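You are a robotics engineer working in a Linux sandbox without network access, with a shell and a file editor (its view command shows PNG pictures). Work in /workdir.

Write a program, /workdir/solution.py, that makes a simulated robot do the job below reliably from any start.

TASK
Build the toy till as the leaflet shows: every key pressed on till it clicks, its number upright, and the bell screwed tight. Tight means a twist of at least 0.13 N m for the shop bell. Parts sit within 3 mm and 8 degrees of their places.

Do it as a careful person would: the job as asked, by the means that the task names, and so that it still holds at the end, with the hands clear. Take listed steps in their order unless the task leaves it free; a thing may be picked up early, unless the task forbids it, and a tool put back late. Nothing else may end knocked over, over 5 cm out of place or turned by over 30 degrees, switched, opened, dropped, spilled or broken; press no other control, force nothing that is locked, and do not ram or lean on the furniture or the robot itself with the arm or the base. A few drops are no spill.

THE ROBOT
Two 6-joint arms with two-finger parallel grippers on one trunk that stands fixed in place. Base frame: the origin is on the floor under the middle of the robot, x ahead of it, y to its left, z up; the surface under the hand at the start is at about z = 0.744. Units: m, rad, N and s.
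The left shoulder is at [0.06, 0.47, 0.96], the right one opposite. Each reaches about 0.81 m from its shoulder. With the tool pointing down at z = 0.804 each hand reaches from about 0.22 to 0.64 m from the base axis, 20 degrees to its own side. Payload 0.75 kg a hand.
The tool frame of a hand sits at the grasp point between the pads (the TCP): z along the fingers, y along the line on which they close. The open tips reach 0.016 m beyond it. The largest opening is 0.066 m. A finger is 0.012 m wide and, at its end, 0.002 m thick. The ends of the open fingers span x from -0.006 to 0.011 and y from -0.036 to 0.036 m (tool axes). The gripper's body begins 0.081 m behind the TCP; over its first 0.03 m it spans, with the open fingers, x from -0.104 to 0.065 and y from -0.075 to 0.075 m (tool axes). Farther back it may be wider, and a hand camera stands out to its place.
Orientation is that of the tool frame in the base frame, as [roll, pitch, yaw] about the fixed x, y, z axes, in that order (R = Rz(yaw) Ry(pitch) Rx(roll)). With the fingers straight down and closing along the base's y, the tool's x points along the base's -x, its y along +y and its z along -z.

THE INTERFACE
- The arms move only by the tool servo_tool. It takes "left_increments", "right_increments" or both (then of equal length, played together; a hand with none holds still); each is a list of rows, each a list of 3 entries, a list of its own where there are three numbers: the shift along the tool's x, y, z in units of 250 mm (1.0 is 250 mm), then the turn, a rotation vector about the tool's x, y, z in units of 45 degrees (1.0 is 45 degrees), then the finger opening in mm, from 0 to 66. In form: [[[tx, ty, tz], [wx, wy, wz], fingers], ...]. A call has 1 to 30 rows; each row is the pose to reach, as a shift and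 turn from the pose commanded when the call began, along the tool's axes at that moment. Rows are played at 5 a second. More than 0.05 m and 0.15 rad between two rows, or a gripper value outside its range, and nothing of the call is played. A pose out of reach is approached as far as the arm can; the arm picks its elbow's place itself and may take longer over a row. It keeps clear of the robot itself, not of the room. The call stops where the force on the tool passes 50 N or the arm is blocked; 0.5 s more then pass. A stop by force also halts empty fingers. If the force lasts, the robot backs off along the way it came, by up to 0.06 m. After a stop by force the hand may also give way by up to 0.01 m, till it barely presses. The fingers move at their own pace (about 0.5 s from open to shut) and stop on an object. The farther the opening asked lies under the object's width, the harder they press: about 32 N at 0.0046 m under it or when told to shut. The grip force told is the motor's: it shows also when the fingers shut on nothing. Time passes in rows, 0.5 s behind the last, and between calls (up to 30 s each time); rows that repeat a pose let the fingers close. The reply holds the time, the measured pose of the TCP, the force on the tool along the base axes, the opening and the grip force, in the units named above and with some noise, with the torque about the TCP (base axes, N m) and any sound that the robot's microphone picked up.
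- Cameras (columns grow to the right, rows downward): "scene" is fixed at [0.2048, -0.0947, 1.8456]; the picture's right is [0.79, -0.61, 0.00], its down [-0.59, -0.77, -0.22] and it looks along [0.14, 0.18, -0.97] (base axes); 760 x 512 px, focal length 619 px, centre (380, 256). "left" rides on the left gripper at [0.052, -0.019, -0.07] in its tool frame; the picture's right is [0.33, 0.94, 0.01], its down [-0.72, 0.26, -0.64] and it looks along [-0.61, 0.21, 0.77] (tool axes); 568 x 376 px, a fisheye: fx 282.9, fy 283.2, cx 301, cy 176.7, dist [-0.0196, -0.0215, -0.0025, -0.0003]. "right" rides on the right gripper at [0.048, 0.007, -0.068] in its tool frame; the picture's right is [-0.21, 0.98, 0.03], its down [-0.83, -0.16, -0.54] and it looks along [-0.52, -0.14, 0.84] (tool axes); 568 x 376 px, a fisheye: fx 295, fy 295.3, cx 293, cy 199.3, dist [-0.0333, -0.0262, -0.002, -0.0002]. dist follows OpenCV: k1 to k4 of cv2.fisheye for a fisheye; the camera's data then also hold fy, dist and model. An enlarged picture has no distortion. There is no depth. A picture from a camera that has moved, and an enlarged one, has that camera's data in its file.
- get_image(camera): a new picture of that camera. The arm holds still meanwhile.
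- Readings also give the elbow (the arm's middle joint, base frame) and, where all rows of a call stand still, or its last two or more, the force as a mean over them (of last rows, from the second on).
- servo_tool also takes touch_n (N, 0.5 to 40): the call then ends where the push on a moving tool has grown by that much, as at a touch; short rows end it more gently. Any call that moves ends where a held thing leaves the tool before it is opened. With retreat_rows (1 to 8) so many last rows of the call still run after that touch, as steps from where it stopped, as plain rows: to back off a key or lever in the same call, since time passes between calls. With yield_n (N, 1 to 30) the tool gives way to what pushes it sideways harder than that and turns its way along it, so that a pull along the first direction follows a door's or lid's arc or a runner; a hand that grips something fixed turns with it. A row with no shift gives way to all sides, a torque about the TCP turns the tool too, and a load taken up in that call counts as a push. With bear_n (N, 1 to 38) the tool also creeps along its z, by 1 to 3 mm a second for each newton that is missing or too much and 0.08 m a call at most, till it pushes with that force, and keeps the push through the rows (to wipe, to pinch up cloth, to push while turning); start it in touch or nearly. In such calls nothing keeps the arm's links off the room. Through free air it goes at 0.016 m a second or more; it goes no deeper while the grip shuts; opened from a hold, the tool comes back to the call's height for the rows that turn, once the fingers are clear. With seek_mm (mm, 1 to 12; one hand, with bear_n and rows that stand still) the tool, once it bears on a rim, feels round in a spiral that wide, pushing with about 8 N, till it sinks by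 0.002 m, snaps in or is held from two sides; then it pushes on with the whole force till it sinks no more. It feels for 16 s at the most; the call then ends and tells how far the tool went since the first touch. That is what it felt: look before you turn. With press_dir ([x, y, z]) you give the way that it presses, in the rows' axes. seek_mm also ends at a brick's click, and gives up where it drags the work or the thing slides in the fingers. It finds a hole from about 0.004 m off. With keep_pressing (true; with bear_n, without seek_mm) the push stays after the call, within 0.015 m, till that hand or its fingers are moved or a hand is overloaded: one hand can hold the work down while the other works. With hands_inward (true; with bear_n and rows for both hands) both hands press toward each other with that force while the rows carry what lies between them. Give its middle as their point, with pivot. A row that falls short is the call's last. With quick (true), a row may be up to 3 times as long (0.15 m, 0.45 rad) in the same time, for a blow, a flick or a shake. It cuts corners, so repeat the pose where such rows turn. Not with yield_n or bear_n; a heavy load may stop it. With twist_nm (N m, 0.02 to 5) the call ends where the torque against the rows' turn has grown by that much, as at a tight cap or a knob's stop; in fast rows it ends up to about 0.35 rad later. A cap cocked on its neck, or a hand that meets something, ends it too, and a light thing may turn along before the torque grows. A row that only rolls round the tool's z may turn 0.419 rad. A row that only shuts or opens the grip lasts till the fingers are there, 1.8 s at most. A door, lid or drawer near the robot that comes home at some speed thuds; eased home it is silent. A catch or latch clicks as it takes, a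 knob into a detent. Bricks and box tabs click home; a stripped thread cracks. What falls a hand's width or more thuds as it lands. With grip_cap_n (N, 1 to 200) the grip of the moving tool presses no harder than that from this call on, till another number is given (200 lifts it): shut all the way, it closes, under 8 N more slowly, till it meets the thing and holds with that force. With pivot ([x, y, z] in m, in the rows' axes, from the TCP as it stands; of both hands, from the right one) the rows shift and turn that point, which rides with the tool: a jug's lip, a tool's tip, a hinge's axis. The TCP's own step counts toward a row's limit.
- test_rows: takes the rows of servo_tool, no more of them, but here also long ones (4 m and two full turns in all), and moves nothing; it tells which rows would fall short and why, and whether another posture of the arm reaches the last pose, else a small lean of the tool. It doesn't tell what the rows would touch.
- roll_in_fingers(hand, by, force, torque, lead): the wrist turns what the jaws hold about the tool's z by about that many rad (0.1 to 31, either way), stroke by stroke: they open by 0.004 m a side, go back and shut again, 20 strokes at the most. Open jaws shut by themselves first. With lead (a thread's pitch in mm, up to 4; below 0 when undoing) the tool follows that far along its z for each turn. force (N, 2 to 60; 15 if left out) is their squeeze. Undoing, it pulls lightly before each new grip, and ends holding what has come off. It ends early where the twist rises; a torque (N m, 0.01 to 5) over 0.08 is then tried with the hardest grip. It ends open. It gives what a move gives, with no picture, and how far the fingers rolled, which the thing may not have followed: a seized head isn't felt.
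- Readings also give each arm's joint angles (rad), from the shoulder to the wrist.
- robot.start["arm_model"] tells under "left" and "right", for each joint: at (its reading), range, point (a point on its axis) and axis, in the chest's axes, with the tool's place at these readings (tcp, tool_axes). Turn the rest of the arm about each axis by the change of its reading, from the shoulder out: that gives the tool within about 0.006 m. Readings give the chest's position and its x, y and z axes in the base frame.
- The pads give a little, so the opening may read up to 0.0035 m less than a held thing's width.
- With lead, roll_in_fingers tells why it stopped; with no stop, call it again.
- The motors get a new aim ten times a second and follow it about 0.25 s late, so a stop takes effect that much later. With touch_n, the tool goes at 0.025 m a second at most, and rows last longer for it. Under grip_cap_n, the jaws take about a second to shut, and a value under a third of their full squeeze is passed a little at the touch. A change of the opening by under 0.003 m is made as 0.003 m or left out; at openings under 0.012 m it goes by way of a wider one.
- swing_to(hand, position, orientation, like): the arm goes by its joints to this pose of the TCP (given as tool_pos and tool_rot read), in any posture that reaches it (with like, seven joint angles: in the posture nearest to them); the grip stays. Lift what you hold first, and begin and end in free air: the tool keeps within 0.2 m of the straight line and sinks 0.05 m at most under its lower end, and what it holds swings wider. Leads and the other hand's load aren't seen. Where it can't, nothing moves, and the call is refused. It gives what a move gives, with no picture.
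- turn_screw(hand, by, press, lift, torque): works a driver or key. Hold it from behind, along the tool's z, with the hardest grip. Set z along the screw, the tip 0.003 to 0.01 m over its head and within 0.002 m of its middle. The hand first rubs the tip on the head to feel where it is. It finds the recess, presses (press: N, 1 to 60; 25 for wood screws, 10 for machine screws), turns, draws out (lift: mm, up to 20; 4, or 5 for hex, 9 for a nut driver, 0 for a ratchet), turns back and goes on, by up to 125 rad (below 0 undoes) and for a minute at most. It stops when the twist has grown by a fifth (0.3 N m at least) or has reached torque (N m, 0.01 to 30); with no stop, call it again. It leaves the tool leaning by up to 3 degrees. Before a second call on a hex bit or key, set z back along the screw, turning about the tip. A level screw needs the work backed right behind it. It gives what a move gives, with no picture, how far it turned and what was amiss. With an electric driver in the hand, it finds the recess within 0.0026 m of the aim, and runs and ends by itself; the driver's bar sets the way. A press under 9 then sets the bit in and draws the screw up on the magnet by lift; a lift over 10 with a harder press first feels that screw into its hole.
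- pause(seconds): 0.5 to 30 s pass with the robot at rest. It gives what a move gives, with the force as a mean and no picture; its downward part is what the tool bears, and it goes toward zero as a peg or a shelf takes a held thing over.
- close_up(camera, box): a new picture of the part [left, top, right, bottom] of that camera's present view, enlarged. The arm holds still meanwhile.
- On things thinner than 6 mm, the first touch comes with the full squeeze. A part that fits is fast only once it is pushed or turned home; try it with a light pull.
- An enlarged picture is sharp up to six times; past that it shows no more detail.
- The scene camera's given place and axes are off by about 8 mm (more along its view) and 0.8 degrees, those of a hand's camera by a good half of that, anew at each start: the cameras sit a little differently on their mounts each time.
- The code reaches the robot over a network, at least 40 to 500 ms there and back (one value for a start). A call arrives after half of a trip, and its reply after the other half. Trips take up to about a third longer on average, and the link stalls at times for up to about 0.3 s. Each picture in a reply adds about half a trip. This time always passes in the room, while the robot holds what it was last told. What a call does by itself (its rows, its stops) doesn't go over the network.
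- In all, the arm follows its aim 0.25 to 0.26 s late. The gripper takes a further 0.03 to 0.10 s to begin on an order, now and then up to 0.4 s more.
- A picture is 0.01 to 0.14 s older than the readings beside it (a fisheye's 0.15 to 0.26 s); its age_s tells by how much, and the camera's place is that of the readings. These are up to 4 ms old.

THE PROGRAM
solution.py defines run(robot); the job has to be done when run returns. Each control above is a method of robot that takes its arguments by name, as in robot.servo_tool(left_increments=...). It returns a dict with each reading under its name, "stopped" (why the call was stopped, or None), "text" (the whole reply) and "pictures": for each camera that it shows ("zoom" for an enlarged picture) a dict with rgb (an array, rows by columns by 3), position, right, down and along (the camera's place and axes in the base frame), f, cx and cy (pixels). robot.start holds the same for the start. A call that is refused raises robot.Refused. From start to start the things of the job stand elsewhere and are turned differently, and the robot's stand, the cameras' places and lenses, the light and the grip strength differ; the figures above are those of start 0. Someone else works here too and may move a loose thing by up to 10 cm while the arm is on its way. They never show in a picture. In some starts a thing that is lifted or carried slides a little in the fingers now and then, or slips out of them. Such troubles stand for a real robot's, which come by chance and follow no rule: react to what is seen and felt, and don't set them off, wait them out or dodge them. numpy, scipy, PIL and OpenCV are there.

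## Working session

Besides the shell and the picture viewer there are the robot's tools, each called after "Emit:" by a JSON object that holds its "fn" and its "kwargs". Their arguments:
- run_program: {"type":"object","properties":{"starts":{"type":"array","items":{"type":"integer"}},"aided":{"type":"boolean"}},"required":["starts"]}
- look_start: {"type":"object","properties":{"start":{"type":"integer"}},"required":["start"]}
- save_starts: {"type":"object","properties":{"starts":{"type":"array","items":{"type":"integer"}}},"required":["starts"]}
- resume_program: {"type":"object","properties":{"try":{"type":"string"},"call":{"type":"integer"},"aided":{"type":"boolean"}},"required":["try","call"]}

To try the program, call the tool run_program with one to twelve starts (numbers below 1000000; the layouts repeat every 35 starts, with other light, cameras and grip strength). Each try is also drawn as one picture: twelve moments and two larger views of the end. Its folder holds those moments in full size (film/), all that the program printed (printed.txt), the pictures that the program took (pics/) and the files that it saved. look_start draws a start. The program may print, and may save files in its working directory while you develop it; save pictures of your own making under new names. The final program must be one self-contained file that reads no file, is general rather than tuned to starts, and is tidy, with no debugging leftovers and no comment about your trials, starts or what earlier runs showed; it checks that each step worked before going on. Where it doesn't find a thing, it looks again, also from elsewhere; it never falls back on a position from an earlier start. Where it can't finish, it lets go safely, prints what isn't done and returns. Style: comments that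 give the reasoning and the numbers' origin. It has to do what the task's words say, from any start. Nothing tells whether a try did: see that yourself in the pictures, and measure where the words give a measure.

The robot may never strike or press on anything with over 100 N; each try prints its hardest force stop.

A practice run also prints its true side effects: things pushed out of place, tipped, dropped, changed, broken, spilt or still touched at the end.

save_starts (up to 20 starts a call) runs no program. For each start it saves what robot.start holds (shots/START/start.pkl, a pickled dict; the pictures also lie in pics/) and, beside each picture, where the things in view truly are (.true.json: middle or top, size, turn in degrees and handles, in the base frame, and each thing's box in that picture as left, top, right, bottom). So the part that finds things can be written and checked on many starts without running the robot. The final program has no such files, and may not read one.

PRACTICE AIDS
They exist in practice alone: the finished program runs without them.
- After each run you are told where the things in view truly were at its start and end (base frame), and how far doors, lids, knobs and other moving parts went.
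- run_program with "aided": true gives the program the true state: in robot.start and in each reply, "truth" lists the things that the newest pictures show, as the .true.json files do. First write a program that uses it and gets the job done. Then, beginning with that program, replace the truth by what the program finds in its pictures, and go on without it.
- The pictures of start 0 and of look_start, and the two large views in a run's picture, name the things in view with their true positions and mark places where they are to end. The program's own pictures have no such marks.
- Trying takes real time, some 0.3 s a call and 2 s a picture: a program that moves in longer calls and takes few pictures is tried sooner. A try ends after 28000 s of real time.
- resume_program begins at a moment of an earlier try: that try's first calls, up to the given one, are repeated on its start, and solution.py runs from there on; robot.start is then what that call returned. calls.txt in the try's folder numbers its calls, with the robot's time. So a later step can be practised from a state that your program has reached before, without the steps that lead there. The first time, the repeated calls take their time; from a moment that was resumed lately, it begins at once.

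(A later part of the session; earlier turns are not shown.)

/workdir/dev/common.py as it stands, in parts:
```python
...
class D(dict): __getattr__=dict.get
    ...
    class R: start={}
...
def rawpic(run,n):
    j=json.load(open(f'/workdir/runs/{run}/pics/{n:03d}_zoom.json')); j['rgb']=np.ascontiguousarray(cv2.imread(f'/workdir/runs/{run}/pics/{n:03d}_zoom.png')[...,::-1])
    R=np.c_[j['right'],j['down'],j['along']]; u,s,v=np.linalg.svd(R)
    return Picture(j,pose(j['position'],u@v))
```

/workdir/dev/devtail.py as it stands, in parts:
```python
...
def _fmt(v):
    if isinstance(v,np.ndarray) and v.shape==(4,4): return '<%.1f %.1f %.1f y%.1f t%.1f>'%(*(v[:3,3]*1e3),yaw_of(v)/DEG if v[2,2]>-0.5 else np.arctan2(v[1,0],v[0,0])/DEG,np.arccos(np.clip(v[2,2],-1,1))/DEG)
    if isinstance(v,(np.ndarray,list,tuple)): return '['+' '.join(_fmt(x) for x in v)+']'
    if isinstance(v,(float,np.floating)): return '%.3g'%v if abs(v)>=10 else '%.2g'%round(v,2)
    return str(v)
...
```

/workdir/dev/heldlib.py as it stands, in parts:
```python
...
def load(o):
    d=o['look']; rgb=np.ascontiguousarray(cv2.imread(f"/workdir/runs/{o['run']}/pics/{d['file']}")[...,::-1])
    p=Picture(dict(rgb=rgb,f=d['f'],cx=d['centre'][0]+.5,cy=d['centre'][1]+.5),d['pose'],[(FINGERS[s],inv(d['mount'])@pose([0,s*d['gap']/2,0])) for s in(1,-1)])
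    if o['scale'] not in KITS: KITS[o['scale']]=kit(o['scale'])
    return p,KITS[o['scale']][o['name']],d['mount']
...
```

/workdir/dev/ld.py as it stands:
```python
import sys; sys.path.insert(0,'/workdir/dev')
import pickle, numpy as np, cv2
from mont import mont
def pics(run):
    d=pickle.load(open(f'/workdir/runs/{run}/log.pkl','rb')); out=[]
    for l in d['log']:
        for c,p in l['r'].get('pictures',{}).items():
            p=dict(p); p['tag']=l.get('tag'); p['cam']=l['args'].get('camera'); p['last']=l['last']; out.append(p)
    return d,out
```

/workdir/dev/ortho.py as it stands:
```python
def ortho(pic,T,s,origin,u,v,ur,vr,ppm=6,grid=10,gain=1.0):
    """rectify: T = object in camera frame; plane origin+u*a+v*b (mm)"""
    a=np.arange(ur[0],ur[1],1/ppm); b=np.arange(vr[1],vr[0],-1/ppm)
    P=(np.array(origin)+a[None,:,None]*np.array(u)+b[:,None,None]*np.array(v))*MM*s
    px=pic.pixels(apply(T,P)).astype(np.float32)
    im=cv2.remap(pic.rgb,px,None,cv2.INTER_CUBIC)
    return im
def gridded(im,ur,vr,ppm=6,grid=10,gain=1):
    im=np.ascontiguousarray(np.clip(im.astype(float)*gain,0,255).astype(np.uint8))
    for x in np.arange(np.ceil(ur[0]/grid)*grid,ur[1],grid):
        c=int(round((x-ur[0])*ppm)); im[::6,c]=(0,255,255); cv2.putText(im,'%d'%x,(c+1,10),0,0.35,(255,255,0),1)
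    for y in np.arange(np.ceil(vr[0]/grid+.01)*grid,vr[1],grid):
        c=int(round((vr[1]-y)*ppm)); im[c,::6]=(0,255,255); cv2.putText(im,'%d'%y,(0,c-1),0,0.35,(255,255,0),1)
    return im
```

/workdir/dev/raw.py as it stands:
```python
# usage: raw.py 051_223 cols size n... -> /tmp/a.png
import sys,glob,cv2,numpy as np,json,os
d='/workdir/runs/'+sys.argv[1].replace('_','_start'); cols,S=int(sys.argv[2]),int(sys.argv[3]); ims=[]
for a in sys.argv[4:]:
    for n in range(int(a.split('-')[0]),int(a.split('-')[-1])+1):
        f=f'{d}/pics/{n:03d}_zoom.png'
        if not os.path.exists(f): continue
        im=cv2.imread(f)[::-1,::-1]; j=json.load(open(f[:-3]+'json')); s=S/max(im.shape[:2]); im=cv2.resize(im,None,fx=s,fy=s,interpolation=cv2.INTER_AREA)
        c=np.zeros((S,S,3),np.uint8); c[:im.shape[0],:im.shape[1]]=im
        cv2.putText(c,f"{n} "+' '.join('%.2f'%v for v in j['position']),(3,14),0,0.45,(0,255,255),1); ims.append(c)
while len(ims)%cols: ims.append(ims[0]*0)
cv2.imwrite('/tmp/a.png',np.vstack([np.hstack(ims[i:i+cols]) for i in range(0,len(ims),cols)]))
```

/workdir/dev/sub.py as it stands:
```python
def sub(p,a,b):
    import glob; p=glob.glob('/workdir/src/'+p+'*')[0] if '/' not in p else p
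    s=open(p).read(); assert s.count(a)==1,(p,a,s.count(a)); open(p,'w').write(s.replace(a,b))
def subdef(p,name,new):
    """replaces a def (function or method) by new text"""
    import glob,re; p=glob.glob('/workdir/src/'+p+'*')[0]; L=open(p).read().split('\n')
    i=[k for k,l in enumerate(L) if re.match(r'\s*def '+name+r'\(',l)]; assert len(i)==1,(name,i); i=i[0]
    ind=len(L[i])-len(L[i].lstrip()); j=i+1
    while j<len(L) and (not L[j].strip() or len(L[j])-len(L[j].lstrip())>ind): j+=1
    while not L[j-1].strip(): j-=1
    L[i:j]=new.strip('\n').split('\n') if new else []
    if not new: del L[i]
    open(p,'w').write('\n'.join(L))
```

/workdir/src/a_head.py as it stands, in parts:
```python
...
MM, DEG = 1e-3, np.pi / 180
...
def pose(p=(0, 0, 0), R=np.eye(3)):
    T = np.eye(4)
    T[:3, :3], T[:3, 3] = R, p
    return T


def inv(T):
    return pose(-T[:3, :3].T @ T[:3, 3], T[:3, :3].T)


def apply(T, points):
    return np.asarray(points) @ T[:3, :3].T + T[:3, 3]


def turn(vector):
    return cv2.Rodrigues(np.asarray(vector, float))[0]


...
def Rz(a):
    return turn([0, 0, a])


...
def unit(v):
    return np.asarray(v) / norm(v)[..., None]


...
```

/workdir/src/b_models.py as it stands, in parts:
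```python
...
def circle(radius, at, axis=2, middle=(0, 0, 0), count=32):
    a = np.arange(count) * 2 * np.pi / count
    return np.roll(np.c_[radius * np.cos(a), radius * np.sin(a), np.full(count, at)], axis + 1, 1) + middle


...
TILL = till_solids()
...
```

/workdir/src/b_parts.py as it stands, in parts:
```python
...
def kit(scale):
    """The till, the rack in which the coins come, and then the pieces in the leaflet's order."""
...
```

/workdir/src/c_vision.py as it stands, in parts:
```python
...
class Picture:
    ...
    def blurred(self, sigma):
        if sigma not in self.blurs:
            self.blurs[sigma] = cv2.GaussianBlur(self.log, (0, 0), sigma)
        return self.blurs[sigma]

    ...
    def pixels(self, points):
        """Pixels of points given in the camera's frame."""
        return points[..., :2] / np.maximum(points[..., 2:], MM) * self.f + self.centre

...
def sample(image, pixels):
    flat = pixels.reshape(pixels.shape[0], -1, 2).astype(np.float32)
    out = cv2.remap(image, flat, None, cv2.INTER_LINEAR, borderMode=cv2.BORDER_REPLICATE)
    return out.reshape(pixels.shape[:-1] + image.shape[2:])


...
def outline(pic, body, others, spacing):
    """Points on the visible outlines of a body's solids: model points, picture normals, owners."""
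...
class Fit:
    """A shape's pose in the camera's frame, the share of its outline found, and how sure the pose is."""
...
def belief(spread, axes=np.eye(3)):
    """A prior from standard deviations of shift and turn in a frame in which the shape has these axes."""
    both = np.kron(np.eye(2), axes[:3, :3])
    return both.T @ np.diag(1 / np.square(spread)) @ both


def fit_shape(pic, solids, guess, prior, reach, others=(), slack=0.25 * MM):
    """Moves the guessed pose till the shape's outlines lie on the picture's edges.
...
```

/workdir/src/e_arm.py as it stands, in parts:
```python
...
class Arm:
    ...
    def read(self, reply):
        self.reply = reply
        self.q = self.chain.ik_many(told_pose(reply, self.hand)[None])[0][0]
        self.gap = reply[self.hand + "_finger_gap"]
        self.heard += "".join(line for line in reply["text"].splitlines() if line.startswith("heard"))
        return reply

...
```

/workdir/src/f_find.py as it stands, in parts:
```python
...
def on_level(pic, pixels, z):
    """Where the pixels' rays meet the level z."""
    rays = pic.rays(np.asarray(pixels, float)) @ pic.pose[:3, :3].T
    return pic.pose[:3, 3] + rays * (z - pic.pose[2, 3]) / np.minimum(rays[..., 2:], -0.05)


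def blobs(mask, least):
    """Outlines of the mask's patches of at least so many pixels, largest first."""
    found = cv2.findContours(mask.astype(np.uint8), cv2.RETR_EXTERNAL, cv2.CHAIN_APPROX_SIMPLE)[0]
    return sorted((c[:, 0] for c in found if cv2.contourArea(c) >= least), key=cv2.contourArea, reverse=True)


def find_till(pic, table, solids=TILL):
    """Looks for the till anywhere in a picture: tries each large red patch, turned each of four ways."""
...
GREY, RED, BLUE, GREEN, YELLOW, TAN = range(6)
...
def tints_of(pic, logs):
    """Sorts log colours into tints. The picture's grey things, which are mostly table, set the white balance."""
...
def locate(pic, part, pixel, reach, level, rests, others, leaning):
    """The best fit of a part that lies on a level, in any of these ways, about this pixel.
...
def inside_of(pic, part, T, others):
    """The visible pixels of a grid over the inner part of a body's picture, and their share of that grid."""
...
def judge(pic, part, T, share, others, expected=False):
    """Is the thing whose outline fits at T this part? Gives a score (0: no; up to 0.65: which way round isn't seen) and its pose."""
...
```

```bash
cd /workdir && cat dev/common.py; cat src/c_vision.py; sed -n 1,62p src/b_models.py | grep -n "LOOKS" -A12 | head -40
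```

```text
import sys,time,glob; sys.path.insert(0,'/workdir/dev')
from ld import *
for f in sorted(glob.glob('/workdir/src/[a-y]_*.py'))+['/workdir/dev/ba.py']: exec(compile(open(f).read(),f,'exec'))
np.set_printoptions(precision=1,suppress=True,linewidth=200)
def fing(ch,gap): return [(FINGERS[s],inv(ch.mount)@pose([0,s*gap/2,0])) for s in(1,-1)]
def calpic(p,CH):
    h=p['cam']; c=CH[h]; q=c.ik_many(toolT(p['last'],h)[None])[0][0]
    pic=Picture(p,c.fk(q+c.offsets)@c.mount); pic.others=fing(c,p['last'][h+'_finger_gap']); return pic
exec(open('/workdir/dev/ortho.py').read())
def note(*a): pass
def stream(path):
    out=[]
    with open(path,'rb') as f:
        while True:
            try: out.append(pickle.load(f))
            except EOFError: return out
def looks(run,lo=0,hi=10**9):
    out=[]
    for d in stream(f'/workdir/runs/{run}/looks.pkl'):
        if not lo<=d['n']<=hi: continue
        rgb=cv2.imdecode(d['png'],1) if d['file'] is None else np.ascontiguousarray(cv2.imread(f"/workdir/runs/{run}/pics/{d['file']}")[...,::-1])
        p=Picture(dict(rgb=rgb,f=d['f'],cx=d['centre'][0]+.5,cy=d['centre'][1]+.5),d['pose'],[(FINGERS[s],inv(d['mount'])@pose([0,s*d['gap']/2,0])) for s in(1,-1)])
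        p.n,p.hand,p.q,p.gap,p.mount=d['n'],d['hand'],d['q'],d['gap'],d['mount']; out.append(p)
    return out
def start_of(run):
    st,d=pickle.load(open(sorted(glob.glob(f'/workdir/runs/{run}/cp/*.pkl'),key=lambda f:int(f.split('/')[-1][:-4]))[0],'rb'))
    for p in st['pictures'].values(): p['rgb']=np.zeros(p['shape'],np.uint8)
    return st,d[1]
import json
NAMES={'till body':'till','cash insert':'drawer','display post':'post','price display':'display','paper roll':'roll','gold play coin':'gold','silver play coin':'silver','brown play coin':'brown',**{f'number {w} key':str(i) for i,w in enumerate('zero one two three four five six seven eight nine'.split())}}
def truth(s,till):
    T={NAMES[t['name']]:pose([*t['centre'][:2],t['foot_top_z'][0]],Rz(t['yaw']*DEG)) for t in json.load(open(glob.glob(f'/workdir/shots/{s}/pics/*scene.true.json')[0]))['things']}
    return {k:till@inv(T['till'])@v for k,v in T.items()}
class D(dict): __getattr__=dict.get
def adjust(make,par,O,free=None,its=9,reach=.008):
    """O: [pic,guess,scale,others,prior]"""
    for it in range(its):
        sl=(1.0 if it<its/3 else 0.5 if it<its*2/3 else 0.25)*MM; F=[]
        for pic,g,s,oth,pr in O:
            f=fit_shape(pic,[x.resized(s) for x in make(D(par))],g,pr,reach,oth,sl); f.guess,f.prior=g,pr; F.append(f)
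        par,sd,r=bundle(lambda p:make(D(p)),par,free or list(par),[(o[0],f,o[2]) for o,f in zip(O,F) if f.share>.4],sig=0.7,slack=sl)
    print(round(r,2),' '.join(f'{k}={par[k]:.2f}({sd[k]:.2f})' for k in sd),np.round([f.share*100 for f in F]).astype(int))
    return par,F
_t=open('/workdir/dev/devtail.py').read(); _pk=pickle; _ST={}
exec(_t[_t.index('def _fmt'):_t.index('def note')]+_t[_t.index('def restore'):_t.index('_run=run')])
def cell_at(run,n=None,cls=None):
    class R: start={}
    fs=sorted(glob.glob(f'/workdir/runs/{run}/cp/*.pkl'),key=lambda f:int(f.split('/')[-1][:-4]))
    return restore(cls or globals().get('Builder') or globals().get('Handler') or globals().get('Planner') or Cell,R(),fs[n or 0] if not n or n<20 else f'/workdir/runs/{run}/cp/{n}.pkl')
def mapimg(c):
    im=np.zeros(GRID+(3,),np.uint8); im[c.floor]=(90,90,90); im[c.clutter>c.table+MM]=(150,100,40)
    h=c.heights(); im[h>c.table+MM]=(60,120,220)
    if getattr(c,'site',None) is not None: cv2.polylines(im,[cv2.convexHull(np.int32(np.stack(cells_of(c.footprint(c.site))[::-1],-1)))],True,(255,255,0))
    im=np.ascontiguousarray(im[::-1,::-1])
    for p in c.parts.values():
        if p.pose is not None: i,j=cells_of(p.pose[:3,3]); cv2.putText(im,p.name[:3],(int(GRID[1]-j-3),int(GRID[0]-i+3)),0,0.35,(255,255,255))
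    return im[60:430,130:770]
def rawpic(run,n):
    j=json.load(open(f'/workdir/runs/{run}/pics/{n:03d}_zoom.json')); j['rgb']=np.ascontiguousarray(cv2.imread(f'/workdir/runs/{run}/pics/{n:03d}_zoom.png')[...,::-1])
    R=np.c_[j['right'],j['down'],j['along']]; u,s,v=np.linalg.svd(R)
    return Picture(j,pose(j['position'],u@v))


# ---------------------------------------------------------------- fitting shapes to pictures

class Picture:
    """An enlarged (so undistorted) picture, with the best estimate of its camera's pose."""

    def __init__(self, data, camera_pose, fingers=()):
        self.rgb, self.pose, self.fingers = data["rgb"], camera_pose, list(fingers)
        self.f, self.centre = data["f"], np.array([data["cx"], data["cy"]]) - 0.5
        self.size = np.array(self.rgb.shape[1::-1])
        # In logarithms, light and colour cast drop out of the step across an edge.
        self.log = np.log(cv2.GaussianBlur(self.rgb.astype(np.float32), (0, 0), 0.7) + 12)
        self.blurs = {}

    def blurred(self, sigma):
        if sigma not in self.blurs:
            self.blurs[sigma] = cv2.GaussianBlur(self.log, (0, 0), sigma)
        return self.blurs[sigma]

    def forget(self):
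        """Drops the image and keeps its geometry."""
        self.rgb = self.log = self.blurs = None

    def pixels(self, points):
        """Pixels of points given in the camera's frame."""
        return points[..., :2] / np.maximum(points[..., 2:], MM) * self.f + self.centre

    def rays(self, pixels):
        flat = (pixels - self.centre) / self.f
        return np.concatenate([flat, np.ones_like(flat[..., :1])], -1)

    def inside(self, pixels, margin=0):
        return np.all((pixels >= margin) & (pixels <= self.size - 1 - margin), -1)


def sample(image, pixels):
    flat = pixels.reshape(pixels.shape[0], -1, 2).astype(np.float32)
    out = cv2.remap(image, flat, None, cv2.INTER_LINEAR, borderMode=cv2.BORDER_REPLICATE)
    return out.reshape(pixels.shape[:-1] + image.shape[2:])


def first_hits(rays, bodies):
    """Depth and number of the first solid on each camera ray; bodies are (solids, pose)."""
    depth, which, count = np.full(len(rays), np.inf), np.full(len(rays), -1), 0
    for solids, T in bodies:
        origin, ways = inv(T)[:3, 3], rays @ T[:3, :3]
        along = unit(ways)
        for solid in solids:
            to = solid.middle - origin
            near = np.flatnonzero(to @ to - (along @ to) ** 2 < solid.radius ** 2)
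            if len(near):
                rate = ways[near] @ solid.planes[:, :3].T + 1e-15
                t = -(solid.planes[:, :3] @ origin + solid.planes[:, 3]) / rate
                enter, leave = np.where(rate < 0, t, 0).max(1), np.where(rate > 0, t, np.inf).min(1)
                hit = (enter < leave) & (enter < depth[near])
                depth[near[hit]], which[near[hit]] = enter[hit], count
            count += 1
    return depth, which


def before_camera(points, T):
    """The corners of a convex solid at pose T, cut off 1 cm before the camera."""
    depth = apply(T, points)[:, 2] - 0.01
    front, back = depth > 0, depth <= 0
    share = depth[front, None] / (depth[front, None] - depth[back])
    cuts = points[front, None] + share[..., None] * (points[back] - points[front, None])
    return np.vstack([points[front], cuts.reshape(-1, 3)])


def outline(pic, body, others, spacing):
    """Points on the visible outlines of a body's solids: model points, picture normals, owners."""
    solids, T = body
    points, normals, owners = [np.zeros((0, 3))], [np.zeros((0, 2))], [np.zeros(0, int)]
    for k, solid in enumerate(solids):
        model = before_camera(solid.points, T)
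        if solid.look is None or len(model) < 4:
            continue
        corners = apply(T, model)
        px = pic.pixels(corners)
        a = cv2.convexHull(px.astype(np.float32), returnPoints=False)[:, 0]
        b = np.roll(a, -1)
        length = norm(px[b] - px[a]) + 1e-9
        ends = np.cumsum(length)
        at = np.arange(spacing / 2, min(ends[-1], 4000 * spacing), spacing)
        side = np.searchsorted(ends, at)
        a, b, share = a[side], b[side], 1 - (ends[side] - at) / length[side]
        share = share * corners[a, 2] / (share * corners[a, 2] + (1 - share) * corners[b, 2])
        points.append(model[a] + share[:, None] * (model[b] - model[a]))
        normals.append((px[b] - px[a])[:, ::-1] * [1, -1] / length[side, None])
        owners.append(np.full(len(at), k))
    points, normals, owners = np.vstack(points), np.vstack(normals), np.concatenate(owners)
    keep = pic.inside(pic.pixels(apply(T, points)), 4)
    points, normals, owners = points[keep], normals[keep], owners[keep]
    seen = apply(T, points)
    px, n = pic.pixels(seen), len(points)
    bodies = [body] + list(others)
    depth, which = first_hits(pic.rays(np.vstack([px - 1.5 * normals, px + 3 * normals])), bodies)
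    looks = np.array([s.look or "" for b in bodies for s in b[0]] + ["behind"])
    # An edge counts where its own colour lies inside, and outside another one that is no nearer.
    keep = (looks[which[:n]] == looks[owners]) & (looks[which[n:]] != looks[owners])
    keep &= depth[n:] > seen[:, 2] * (1 - 12 / pic.f) - MM
    keep &= np.array([s.edges for s in solids])[owners]
    return points[keep], normals[keep], owners[keep]


def edge_strength(step, weights):
    """How well colour steps (inside less outside) suit each point's look; 1 is a clear edge."""
    shape = (len(weights),) + (1,) * (step.ndim - 2)
    signed = np.sum(step * weights[:, :3].reshape(*shape, 3), -1)
    return signed + weights[:, 3].reshape(shape) * norm(step)


def best_shift(pic, px, normals, weights, reach):
    """The shift of the whole outline, up to reach pixels, that puts it on the clearest edges."""
    some = slice(None, None, max(1, len(px) // 160))
    px, normals, weights = px[some], normals[some], weights[some]
    grain = max(reach / 14, 1.5)
    log = pic.blurred(0.75 * 1.5 ** round(np.log(grain / 1.5) / np.log(1.5)))
    line = np.arange(-round(reach / grain), round(reach / grain) + 1) * grain
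    shifts = np.stack(np.meshgrid(line, line), -1).reshape(-1, 2)
    at, side = px[:, None] + shifts, grain * normals[:, None]
    strength = edge_strength(sample(log, at - side) - sample(log, at + side), weights)
    score = np.mean(np.clip(strength, -0.5, 1.5) * pic.inside(at), 0)
    score *= 1 - 0.15 * (norm(shifts) / reach) ** 2
    return shifts[score.argmax()], grain, score.max()


def edge_peaks(pic, px, normals, weights, reach):
    """Offsets and strengths of the edges met along each normal, within reach pixels."""
    line = np.arange(-reach - 3, reach + 4)
    at = px[:, None] + line[:, None] * normals[:, None]
    along = normals[:, None, ::-1] * [-1, 1]
    profile = sum(sample(pic.log, at + k * along) for k in (-1.5, 0, 1.5)) / 3
    step = (profile[:, :-4] + profile[:, 1:-3] - profile[:, 3:-1] - profile[:, 4:]) / 2
    strength = edge_strength(step, weights)
    a, b, c = strength[:, :-2], strength[:, 1:-1], strength[:, 2:]
    peak = (b >= a) & (b > c) & (b > 0.35) & pic.inside(at[:, 3:-3], 2)
    offsets = line[3:-3] + np.clip(0.5 * (a - c) / np.minimum(a - 2 * b + c, -1e-9), -0.5, 0.5)
    return offsets, np.where(peak, np.minimum(b, 1.5), 0)


class Fit:
    """A shape's pose in the camera's frame, the share of its outline found, and how sure the pose is."""

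    def __init__(self, T, share=0.0, information=np.zeros((6, 6))):
        self.T, self.share, self.information = T, share, information


def belief(spread, axes=np.eye(3)):
    """A prior from standard deviations of shift and turn in a frame in which the shape has these axes."""
    both = np.kron(np.eye(2), axes[:3, :3])
    return both.T @ np.diag(1 / np.square(spread)) @ both


def fit_shape(pic, solids, guess, prior, reach, others=(), slack=0.25 * MM):
    """Moves the guessed pose till the shape's outlines lie on the picture's edges.

    prior: how sure the guess is (inverse covariance of shift and turn in the shape's axes);
    reach: how far off the guess may be, across the view; others: bodies that may hide it.
    """
    T = guess
    spacing = np.clip(len(outline(pic, (solids, T), others, 6)[0]) / 6, 2, 6)          # in pixels; closer on a small outline
    points, normals, owners = outline(pic, (solids, T), others, spacing)
    if len(points) < 12:
        return Fit(guess)
    looks = np.array([LOOKS.get(s.look, (0, 0, 0, 0)) for s in solids])
    seen = apply(T, points)
    per_m = pic.f / np.median(seen[:, 2])
    fine = max(slack * per_m, 0.7)
    shift, grain, _ = best_shift(pic, pic.pixels(seen), normals, looks[owners], reach * per_m)
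    T = shifted(T, np.r_[shift / per_m, 0])
    wide = max(2.5 * grain, 4 * fine)
    for widths in ([wide, wide, wide * 0.7], np.geomspace(wide * 0.6, 1.5 * fine, 4), [1.5 * fine, fine, fine]):
        points, normals, owners = outline(pic, (solids, T), others, spacing)
        if len(points) < 12:
            return Fit(guess)
        start = pic.pixels(apply(T, points))
        offsets, strengths = edge_peaks(pic, start, normals, looks[owners], int(2.5 * widths[0]) + 1)
        rows = np.arange(len(points))
        for width in widths:
            seen = apply(T, points)
            misses = offsets - np.sum((pic.pixels(seen) - start) * normals, 1)[:, None]
            merit = strengths * np.exp(-0.5 * (misses / (1.5 * width)) ** 2)
            best = merit.argmax(1)
            miss, weight = misses[rows, best], np.minimum(merit[rows, best], 1)
            slope = np.c_[normals, -np.sum(normals * seen[:, :2], 1) / seen[:, 2]] * pic.f / seen[:, 2:]
            slope = slope @ T[:3, :3]
            J = np.c_[slope, np.cross(points, slope)]
            # Neighbouring points err alike, so about four of them count as one reading.
            Jw = J * (weight / (4 * width * fine))[:, None]
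            information = Jw.T @ J
            T = nudge(T, np.linalg.solve(information + prior, Jw.T @ miss + prior @ step_to(T, guess)))
    good = (strengths[rows, best] > 0) & (np.abs(miss) < 2 * fine)
    return Fit(T, good.mean(), information)
7:LOOKS = {
8-    "red": (2, -2, 0, 0), "cream": (-2, 2, 0, 0), "dark": (-2.5, 0, 0, 0), "shade": (-2, -2, 0, 0),
9-    "blue": (-2, 0, 2, 0), "yellow": (0, 2, -2, 0), "green": (-2.5, 2.5, 0, 0), "wood": (3, 0, -3, 0),
10-    "brown": (0, 0, 0, 3), "grey": (0, 0, 0, 7), "chrome": (0, 0, 0, 10),
11-}
12-
13-
14-class Solid:
15-    """A convex piece of a shape, from points in mm. Without a look it only hides or is in the way."""
16-
17-    def __init__(self, look, *rings, edges=True):
18-        self.look, self.edges, self.points = look, edges, np.vstack(rings) * MM
19-        self.planes = np.unique(ConvexHull(self.points).equations.round(7), axis=0)
```

```bash
cd /workdir && cat > /tmp/t.py <<'E'
exec(open('dev/common.py').read())
ims=[]
for n in (5,7,10,12,14):
    pic=rawpic('068_start528',n)
    d=pic.log[...,0]-pic.log[...,1]
    for patch in blobs(d>0.65,1500)[:3]:
        middle,sides,angle=cv2.minAreaRect(on_level(pic,patch,0.744+0.04)[:,:2].astype(np.float32))
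        print(n,cv2.contourArea(patch),np.round(middle,3)*1e3,np.round(sides,3)*1e3,round(angle))
    f=find_till(pic,0.744); print('  ->',f.share,None if f.T is None else _fmt(pic.pose@f.T))
    im=pic.rgb[...,::-1].copy(); im[d>0.65]=(255,255,0); ims.append(cv2.resize(im[::-1,::-1],(380,380)))
cv2.imwrite('/tmp/a.png',np.hstack([ims[0],ims[1],ims[3],ims[4]]))
E
OMP_NUM_THREADS=1 python3 /tmp/t.py
```

```text
5 9914.0 [ 536. -149.] [236. 321.] 86
  -> 0.4166666666666667 <497.4 -104.4 806.2 y168.9 t18.9>
7 25535.0 [ 522. -136.] [209. 308.] 86
  -> 0.37719298245614036 <492.1 -112.3 790.0 y172.1 t18.5>
10 4254.0 [ 427. -159.] [265.  75.] 87
  -> 0.0 None
12 19696.5 [ 541. -163.] [262. 322.] 86
  -> 0.312 <517.2 -117.4 782.4 y169.3 t13.8>
14 6072.5 [ 548. -163.] [284. 373.] 87
  -> 0.48412698412698413 <482.2 -96.8 797.8 y170.4 t15.3>
```

View /tmp/a.png

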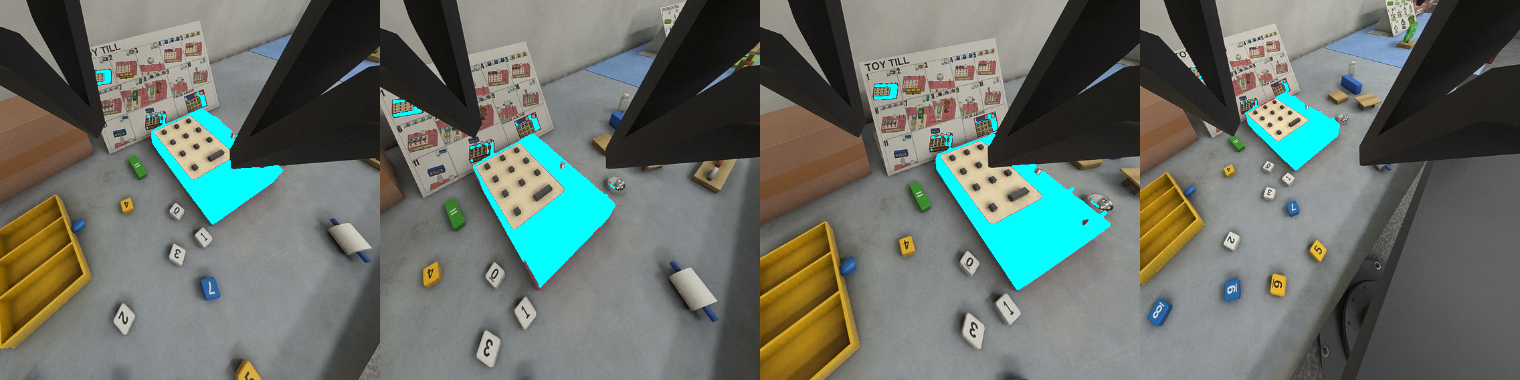

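```bash
cd /workdir && cat > /tmp/t.py <<'E'
exec(open('dev/common.py').read())
ims=[]
rng=np.random.default_rng(0)
for n in (5,7,12,14):
    pic=rawpic('068_start528',n)
    best=Fit(None)
    for k in range(14):
        T=inv(pic.pose)@pose([0.52+rng.normal()*0.03,-0.13+rng.normal()*0.03,0.744+rng.normal()*0.02],Rz(174*DEG))
        for reach, slack in ((0.04, 3 * MM),(0.04, 3 * MM), (0.015, MM), (0.015, MM),(0.004, 0.4 * MM)):
            fit = fit_shape(pic, TILL, T, belief([0.03] * 3 + [0.07, 0.07, 0.2]), reach, pic.fingers, slack); T=fit.T
        best=max(best,fit,key=lambda f:f.share)
    print(n,pic.size,pic.f,best.share,_fmt(pic.pose@best.T))
    f=find_till(pic,0.744)
    im=pic.rgb[...,::-1].copy()
    for F,col in ((best,(0,255,0)),(f,(255,255,0))):
        for p in pic.pixels(apply(F.T,outline(pic,(TILL,F.T),[],3)[0])): cv2.circle(im,tuple(np.int32(p)),1,col,-1)
    c=np.int32(pic.pixels(best.T[:3,3])); im=np.pad(im,((200,200),(200,200),(0,0)))[c[1]:c[1]+400,c[0]:c[0]+400]
    ims.append(cv2.resize(im[::-1,::-1],(380,380)))
cv2.imwrite('/tmp/a.png',np.hstack(ims))
E
OMP_NUM_THREADS=1 python3 /tmp/t.py; grep -h calibrated runs/06*/notes.txt | cut -c1-200 | tail -24
```

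```text
5 [568 568] 269.3 0.927038626609442 <485.5 -105.6 796.2 y175.8 t5.6>
7 [568 568] 267.7 0.9823943661971831 <478.4 -111.4 784.2 y175.0 t5.4>
12 [568 568] 264.0 0.9348534201954397 <494.3 -105.9 798.3 y175.7 t5.8>
14 [568 568] 257.1 0.9813664596273292 <471.7 -98.3 790.0 y176.2 t5.5>
#52 59s calibrated [7 7] 0.93 0.66 <542.5 -54.2 733.4 y-110.7 t0.0> [[21 -2 4 -6.6 22.1 29.7] [7.6 3.7 -5.8 36.4 -45.9 -6]]
#51 74s calibrated [4 7] 1.1 0.51 <563.0 -239.6 733.0 y-87.6 t0.0> [[17.1 6.3 -7.1 -44.5 4.7 35.8] [-3.2 3.6 -2.4 -6.7 -1.8 -39.6]]
#51 66s calibrated [7 7] 1.1 0.71 <604.4 -95.6 742.1 y-68.9 t0.0> [[12.8 1.9 -4.3 -31.8 -20.8 23.5] [-10.3 -1.6 -2.7 28.4 -23.9 47.9]]
#52 56s calibrated [7 7] 0.98 0.69 <561.6 -10.0 740.2 y-82.5 t0.0> [[8.7 2.7 -3 -3.8 -14.8 47.8] [25.5 8 -11.7 -43.2 -44.3 21.7]]
#52 62s calibrated [7 7] 1.1 1.5 <565.8 20.5 729.2 y83.2 t0.0> [[-17.8 6.2 5.1 66.9 12 -6.2] [-1.3 5.5 -10.4 19.3 27.8 39.7]]
#105 122s calibrated [7 7] 1.1 1.4 <565.7 19.1 728.6 y83.1 t0.0> [[-20.8 7.7 5.2 68.3 9.6 -9.1] [-2.6 3.9 -7.2 19.5 28.1 38.9]]
#47 51s calibrated [4 7] 1.1 0.69 <561.8 -238.4 734.3 y-87.7 t0.0> [[17.2 -0.18 2.7 -42.7 6.5 35.5] [1.4 3 -2.3 -6.8 -0.76 -34.9]]
#51 69s calibrated [7 7] 0.98 0.66 <561.3 -9.2 740.5 y-82.5 t0.0> [[8.7 -0.02 -0.91 -2.6 -13.3 47.6] [26.2 7.5 -13.3 -43.7 -44 20.3]]
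#55 62s calibrated [7 6] 1.1 0.63 <497.9 39.4 735.5 y177.7 t0.0> [[9.7 2.8 -1.1 -32.2 2.9 27.4] [12.3 3.8 -0.88 -39.8 3.1 -36.5]]
#52 64s calibrated [7 6] 0.98 0.58 <561.9 -10.0 740.0 y-82.5 t0.0> [[9.2 2.7 -4 -4.8 -14.1 49] [25 7.9 -11.6 -44 -44.4 16.2]]
#51 69s calibrated [6 6] 1.1 0.83 <566.7 19.1 729.3 y83.3 t0.0> [[-21.1 9.4 0.35 67.9 11 -14.1] [-4.2 5.9 -10 18.2 28 34.2]]
#57 72s calibrated [7 7] 0.95 0.71 <428.3 -45.5 748.6 y-117.7 t0.0> [[-6.7 0.33 3.6 54.2 -0.78 41.4] [-6.1 -2.2 0.21 55.8 -46.1 -83.2]]
#50 65s calibrated [7 7] 1.1 0.7 <604.3 -95.1 742.0 y-68.9 t0.0> [[13.2 2.6 -5.1 -31 -20.5 29.6] [-9.5 -2 -2 28.6 -24.5 48.4]]
#51 63s calibrated [7 6] 0.98 0.76 <540.0 -81.4 731.1 y-103.4 t0.0> [[3.3 1.5 -1.1 -10.1 40.3 36.6] [-15.1 -6.5 12 47.2 32.1 12.6]]
#50 59s calibrated [7 7] 0.95 0.74 <561.8 35.4 747.2 y-48.0 t0.0> [[5.2 3.3 -1.2 -9.7 3.3 47.5] [16 0.28 3.2 -42.8 -9.3 89.4]]
#55 65s calibrated [6 7] 1 0.65 <495.3 -49.3 731.0 y-94.9 t0.0> [[27.8 -4.3 4.4 -65.7 15.9 23.3] [8 2.3 -1.1 -16.7 -2.1 -21.5]]
#56 74s calibrated [7 6] 1 0.97 <462.8 63.7 732.1 y-8.8 t0.0> [[-5.6 4.3 5.9 50.9 20.8 -17] [49.6 19.8 -12.1 -114 -20 -0.45]]
#52 75s calibrated [7 6] 0.94 0.78 <461.6 85.5 737.1 y94.2 t0.0> [[2.5 7.6 -1.5 -15.1 22 -19.1] [21.5 10.5 0.96 -61 9.5 -40.5]]
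#51 76s calibrated [7 7] 0.93 0.66 <497.2 24.8 738.1 y-82.5 t0.0> [[-10.1 -0.56 10.9 37.5 -0.72 30.1] [0.42 0.59 10.9 -0.53 -9.4 25.4]]
#53 60s calibrated [7 5] 0.99 0.62 <482.4 -37.4 745.3 y-96.3 t0.0> [[-24.9 7.3 -10.8 51.9 -36.3 28.5] [-47.6 -5.6 3.6 111 2.6 9.6]]
#51 70s calibrated [7 7] 1 0.57 <561.7 111.0 735.7 y-169.7 t0.0> [[-1.3 2.7 -4.6 8.7 29 -23.5] [-0.14 -2.5 -0.2 19.3 5.7 -45.9]]
#54 60s calibrated [7 7] 0.99 0.86 <569.1 -129.5 739.5 y-86.1 t0.0> [[-6.8 13.6 -13.5 16.6 -30.5 36.3] [-10.2 1.6 -0.06 14.3 -17.2 81.6]]
#57 67s calibrated [5 7] 0.92 0.47 <455.9 -78.9 741.3 y-176.4 t0.0> [[-5 5 -4.2 3.2 -16.2 -16.2] [-12.7 -0.42 1.5 16.4 1.8 16]]
#55 80s calibrated [6 7] 0.92 0.45 <455.6 -78.7 740.6 y-176.4 t0.0> [[-4.8 5.5 -3.4 3.5 -15.9 -19.5] [-11.5 0.07 1.1 16.9 1.3 17.8]]
```

View /tmp/a.png

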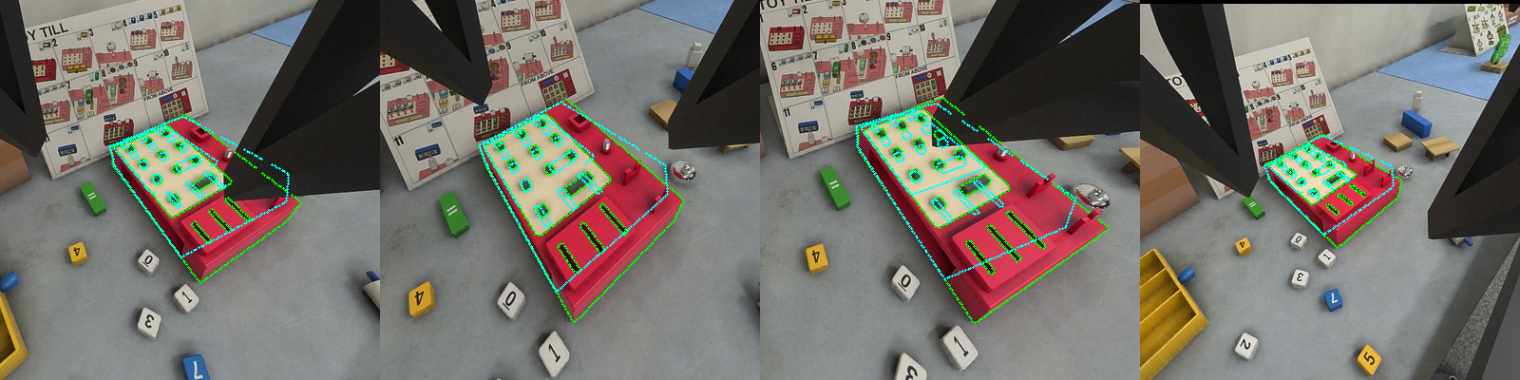

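```bash
cd /workdir && ls -la solution.py && grep -n "def find_till(" -A16 src/f_find.py && grep -n "find_till(" src/*.py | cut -c1-150; ls runs/*/pics/005_zoom.png | wc -l; df -h /workdir | tail -1
```

```text
-rw-r--r-- 1 agent agent 140827 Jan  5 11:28 solution.py
17:def find_till(pic, table, solids=TILL):
18-    """Looks for the till anywhere in a picture: tries each large red patch, turned each of four ways."""
19-    best = Fit(None)
20-    for patch in blobs(pic.log[..., 0] - pic.log[..., 1] > 0.65, 1500)[:2]:
21-        middle, sides, angle = cv2.minAreaRect(on_level(pic, patch, table + 0.04)[:, :2].astype(np.float32))
22-        if not 0.1 < min(sides) < 0.3:
23-            continue
24-        for quarter in range(4):
25-            T = inv(pic.pose) @ pose([*middle, table], Rz((angle + 90 * quarter) * DEG))
26-            for reach, slack in ((0.04, 3 * MM), (0.015, MM), (0.004, 0.4 * MM)):
27-                fit = fit_shape(pic, solids, T, belief([0.03] * 3 + [0.07, 0.07, 0.2]), reach, pic.fingers, slack)
28-                T = fit.T
29-            best = max(best, fit, key=lambda f: f.share)
30-    return best
31-
32-
33-SURE = 0.75                                          # a sighting that scores this needs no second one
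src/f_find.py:17:def find_till(pic, table, solids=TILL):
src/g_cell.py:150:                    fit = find_till(pic, self.table, self.built(pic))
src/g_cell.py:289:                    fit = find_till(pic, self.table)
src/g_cell.py:312:                fit = find_till(pic, till[2, 3])
173
/dev/vda        252G   32G   50G  39% /
```

```bash
cd /workdir && cat > /tmp/e.py <<'E'
exec(open('dev/sub.py').read())
subdef('f_find','find_till','''
def find_till(pic, table, solids=TILL):
    """Looks for the till anywhere in a picture: tries each large red patch, turned each of four ways.

    It is tried at several levels: a camera that is 6 degrees off, and a till a tenth larger or smaller, each shift it by 3 to 4 cm.
    """
    best, patches = Fit(None), blobs(pic.log[..., 0] - pic.log[..., 1] > 0.65, 1500)[:2]
    for level, patch in itertools.product(table + 0.035 * np.array([0, 1, -1, 2, -2]), patches):
        middle, sides, angle = cv2.minAreaRect(on_level(pic, patch, level + 0.04)[:, :2].astype(np.float32))
        if best.share > 0.8 or not 0.1 < min(sides) < 0.3:
            continue
        for quarter in range(4):
            T = inv(pic.pose) @ pose([*middle, level], Rz((angle + 90 * quarter) * DEG))
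            for reach, slack in ((0.04, 3 * MM), (0.015, MM), (0.004, 0.4 * MM)):
                fit = fit_shape(pic, solids, T, belief([0.03] * 3 + [0.07, 0.07, 0.2]), reach, pic.fingers, slack)
                T = fit.T
            best = max(best, fit, key=lambda f: f.share)
    return best
''')
E
grep -q "several levels" src/f_find.py || python3 /tmp/e.py
cat > /tmp/t.py <<'E'
exec(open('dev/common.py').read())
new=find_till
src=open('old/src_065/f_find.py').read(); exec(src[src.index('def find_till'):src.index('SURE = ')]); old=find_till
for n in (5,7,10,12,14):
    pic=rawpic('068_start528',n); print(n,round(old(pic,0.744).share,2),round(new(pic,0.744).share,2))
rng=np.random.default_rng(0); R=[]
for f in sorted(glob.glob('runs/0[56]*/pics/005_zoom.png')):
    run=f.split('/')[1]; pic=rawpic(run,5); row=[old(pic,0.744).share,new(pic,0.744).share]
    pic.pose=pic.pose@pose(R=turn(unit(rng.normal(size=3))*4*DEG)); row+=[old(pic,0.744).share,new(pic,0.744).share]
    R.append(row)
    if row[1]<0.7: print(run,np.round(row,2)*100)
print(len(R),(np.array(R)>0.7).mean(0)*100)
E
OMP_NUM_THREADS=1 timeout 560 python3 /tmp/t.py
```

```text
5 0.42 0.93
7 0.38 0.98
10 0.0 0.0
12 0.31 0.93
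14 0.48 0.98
054_start239 [65. 65. 64. 65.]
065_start519 [65. 65. 65. 65.]
113 [92.9 98.2 88.5 98.2]
```

```bash
cd /workdir && cat dev/pos.py; ls runs/068_start534/pics | wc -l; ls runs/068_start534/pics | sort -n | tail -2; python3 - <<'E'
import json,glob,numpy as np
out=[]
for f in sorted(glob.glob('runs/068_start534/pics/*_zoom.json'),key=lambda f:int(f.split('/')[-1].split('_')[0])):
    j=json.load(open(f)); p=np.array(j['position']); a=np.array(j['along'])
    d=np.array([0.56,-0.491,0.763])-p
    u=j['cx']+j['f']*(d@j['right'])/(d@a); v=j['cy']+j['f']*(d@j['down'])/(d@a)
    if d@a>0 and -100<u<668 and -100<v<668: out.append((int(f.split('/')[-1].split('_')[0]),int(j['f'])))
print(out)
E
```

```text
# usage: pos.py 064_512 lo hi : picture numbers where the camera has moved
import json,glob,sys
last=None
for f in sorted(glob.glob('/workdir/runs/'+sys.argv[1].replace('_','_start')+'/pics/*_zoom.json'),key=lambda f:int(f.split('/')[-1].split('_')[0])):
    n=int(f.split('/')[-1].split('_')[0]); p=tuple(round(v*100) for v in json.load(open(f))['position'])
    if int(sys.argv[2])<=n<=int(sys.argv[3]) and p!=last: print(n,'%d,%d,%d'%p,end='; ')
    last=p
3012
2391_zoom.json
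2391_zoom.png
[(5, 281), (8, 383), (11, 310), (12, 334), (18, 502), (19, 326), (22, 309), (40, 327), (43, 344), (190, 452), (195, 1576), (204, 459), (207, 463), (210, 450), (213, 1009), (216, 454), (225, 461), (368, 349), (379, 354), (387, 359), (388, 729), (447, 314), (591, 246), (596, 132), (597, 132), (603, 306), (617, 237), (622, 132), (623, 132), (625, 204), (626, 132), (628, 196), (629, 132), (632, 189), (633, 132), (636, 175), (637, 132), (639, 160), (640, 132), (642, 132), (643, 132), (649, 205), (650, 206), (652, 198), (659, 173), (660, 244), (672, 167), (674, 160), (684, 173), (841, 163), (845, 154), (853, 172), (865, 190), (868, 132), (878, 210), (891, 182), (894, 173), (902, 191), (918, 159), (921, 132), (928, 202), (941, 163), (944, 155), (955, 206), (990, 210), (993, 193), (1004, 228), (1162, 629), (1164, 414), (1165, 1237), (1166, 1275), (1167, 1275), (1168, 1275), (1169, 1275), (1172, 267), (1173, 842), (1175, 880), (1176, 880), (1181, 268), (1183, 926), (1188, 889), (1189, 889), (1190, 889), (1191, 889), (1195, 269), (1201, 843), (1202, 843), (1203, 843), (1205, 357), (1210, 1399), (1211, 1399), (1212, 1399), (1214, 359), (1215, 875), (1216, 901), (1217, 901), (1218, 901), (1219, 901), (1221, 351), (1227, 590), (1228, 590), (1230, 584), (1240, 354), (1246, 1715), (1247, 1715), (1367, 308), (1395, 296), (1406, 1810), (1408, 1813), (1480, 380), (1525, 352), (1541, 357), (1548, 349), (1554, 354), (1564, 357), (1567, 1041), (1568, 1108), (1570, 1108), (1571, 1108), (1572, 1108), (1574, 355), (1575, 894), (1577, 910), (1578, 910), (1579, 910), (1580, 910), (1586, 412), (1587, 1171), (1588, 1182), (1589, 1182), (1590, 1182), (1591, 1182), (1594, 268), (1595, 713), (1596, 753), (1597, 756), (1599, 737), (1602, 268), (1604, 707), (1606, 695), (1613, 270), (1616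, 1013), (1617, 1004), (1621, 359), (1622, 951), (1623, 958), (1624, 958), (1625, 958), (1626, 958), (1628, 359), (1629, 1327), (1630, 1327), (1634, 347), (1635, 662), (1636, 665), (1637, 665), (1638, 657), (1640, 357), (1644, 924), (1645, 924), (1648, 356), (1661, 1559), (1663, 1559), (1667, 351), (1776, 308), (1929, 351), (1936, 615), (1937, 584), (1948, 351), (1954, 1715), (1955, 1709), (1959, 355), (1963, 1380), (1965, 1385), (1967, 1385), (1968, 1385), (1970, 359), (1971, 871), (1972, 906), (1973, 906), (1974, 906), (1975, 906), (1981, 410), (1982, 1116), (1983, 1123), (1984, 1123), (1985, 1123), (1986, 1123), (1988, 269), (1989, 806), (1990, 842), (1991, 842), (1992, 842), (1993, 842), (1996, 267), (1998, 588), (2001, 645), (2002, 634), (2008, 274), (2009, 1085), (2015, 355), (2016, 897), (2018, 912), (2019, 912), (2020, 912), (2023, 362), (2024, 1058), (2025, 1135), (2026, 1135), (2027, 1135), (2028, 1135), (2030, 349), (2031, 703), (2036, 360), (2044, 352), (2055, 346), (2064, 1722), (2108, 382), (2172, 308), (2197, 293), (2335, 354), (2345, 357), (2348, 849), (2349, 919), (2350, 919), (2351, 919), (2354, 347), (2355, 670), (2356, 680), (2357, 670), (2358, 680), (2360, 357), (2373, 1559), (2374, 1559), (2375, 1559), (2378, 357), (2379, 1256), (2380, 1319), (2382, 1319), (2386, 357), (2387, 960), (2388, 968), (2389, 968), (2390, 968), (2391, 968)]
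```

```bash
cd /workdir && python3 dev/raw.py 068_534 4 360 190 195 213 1162 1164 1165 1166 1172 1173 1181 1183 1195
```

```text
(no output)
```

View /tmp/a.png

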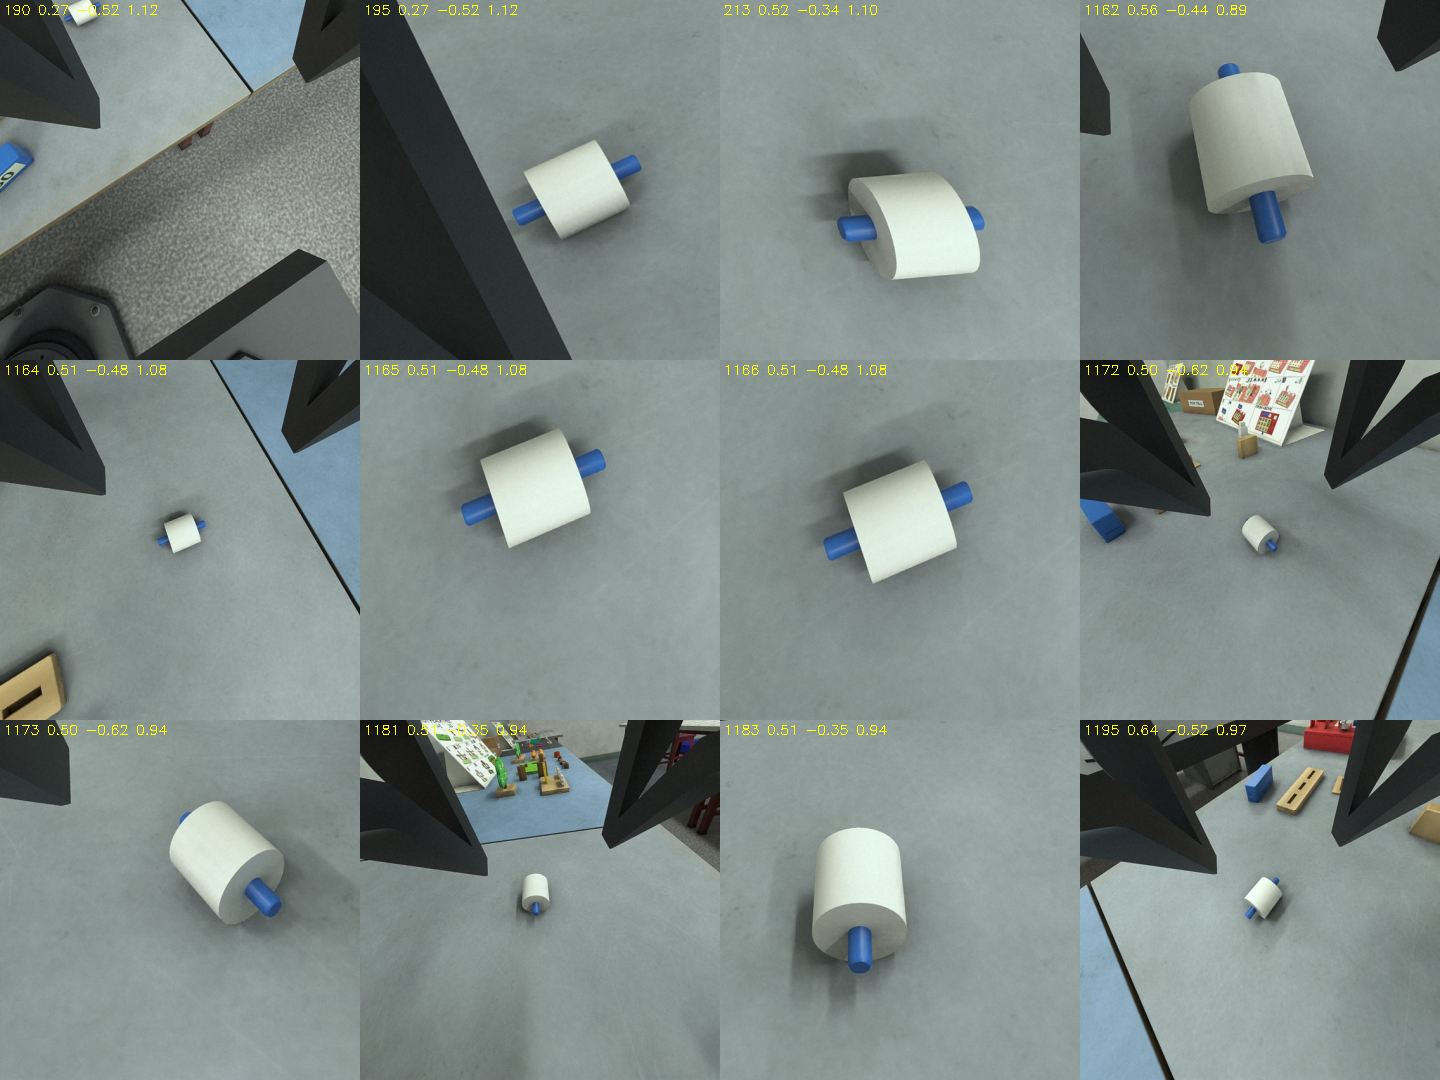

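```bash
cd /workdir && grep -h calibrated runs/*/notes.txt | grep "y-7[67]" | cut -c1-160 | tail -3; cat > /tmp/t.py <<'E'
exec(open('dev/common.py').read())
part=kit(1.03)['roll']
for n in (195,213,1162,1165,1166,1173,1183):
    pic=rawpic('068_start534',n)
    best=None
    for level in (0.73,0.745,0.76):
        T,share=locate(pic,part,pic.size/2,0.03,level,part.rests,[],True)
        if best is None or share>best[1]: best=T,share
    T,share=best
    pixels,iv=inside_of(pic,part,T,[])
    logs=sample(pic.log,pixels)[0]
    grain=cv2.blur(np.abs(pic.blurred(1.5)-pic.blurred(3))[...,1],(11,11))
    print(n,_fmt(T),'share %.2f'%share,'coloured %.2f'%np.isin(tints_of(pic,logs),[GREY]).mean(),'mottle %.2f'%np.ptp(np.percentile(logs[:,1],[4,96])),'grain %.4f'%np.percentile(sample(grain,pixels),15),'judge %.2f'%judge(pic,part,T,share,[])[0])
E
OMP_NUM_THREADS=1 python3 /tmp/t.py
```

```text
195 <564.2 -465.2 761.5 y103.7 t0.6> share 1.00 coloured 1.00 mottle 0.23 grain 0.0011 judge 1.00
213 <586.5 -499.8 763.6 y102.5 t1.7> share 1.00 coloured 0.97 mottle 0.73 grain 0.0010 judge 1.00
1162 <563.0 -493.2 762.5 y103.6 t6.1> share 1.00 coloured 0.99 mottle 0.50 grain 0.0015 judge 1.00
1165 <566.6 -492.8 756.6 y102.8 t9.5> share 1.00 coloured 1.00 mottle 0.27 grain 0.0011 judge 1.00
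1166 <566.4 -492.6 758.2 y102.9 t5.9> share 1.00 coloured 1.00 mottle 0.27 grain 0.0010 judge 1.00
1173 <556.4 -492.4 758.5 y102.4 t3.9> share 1.00 coloured 0.95 mottle 0.85 grain 0.0013 judge 1.00
1183 <569.8 -488.8 767.0 y103.6 t7.9> share 1.00 coloured 0.93 mottle 0.95 grain 0.0012 judge 0.00
```

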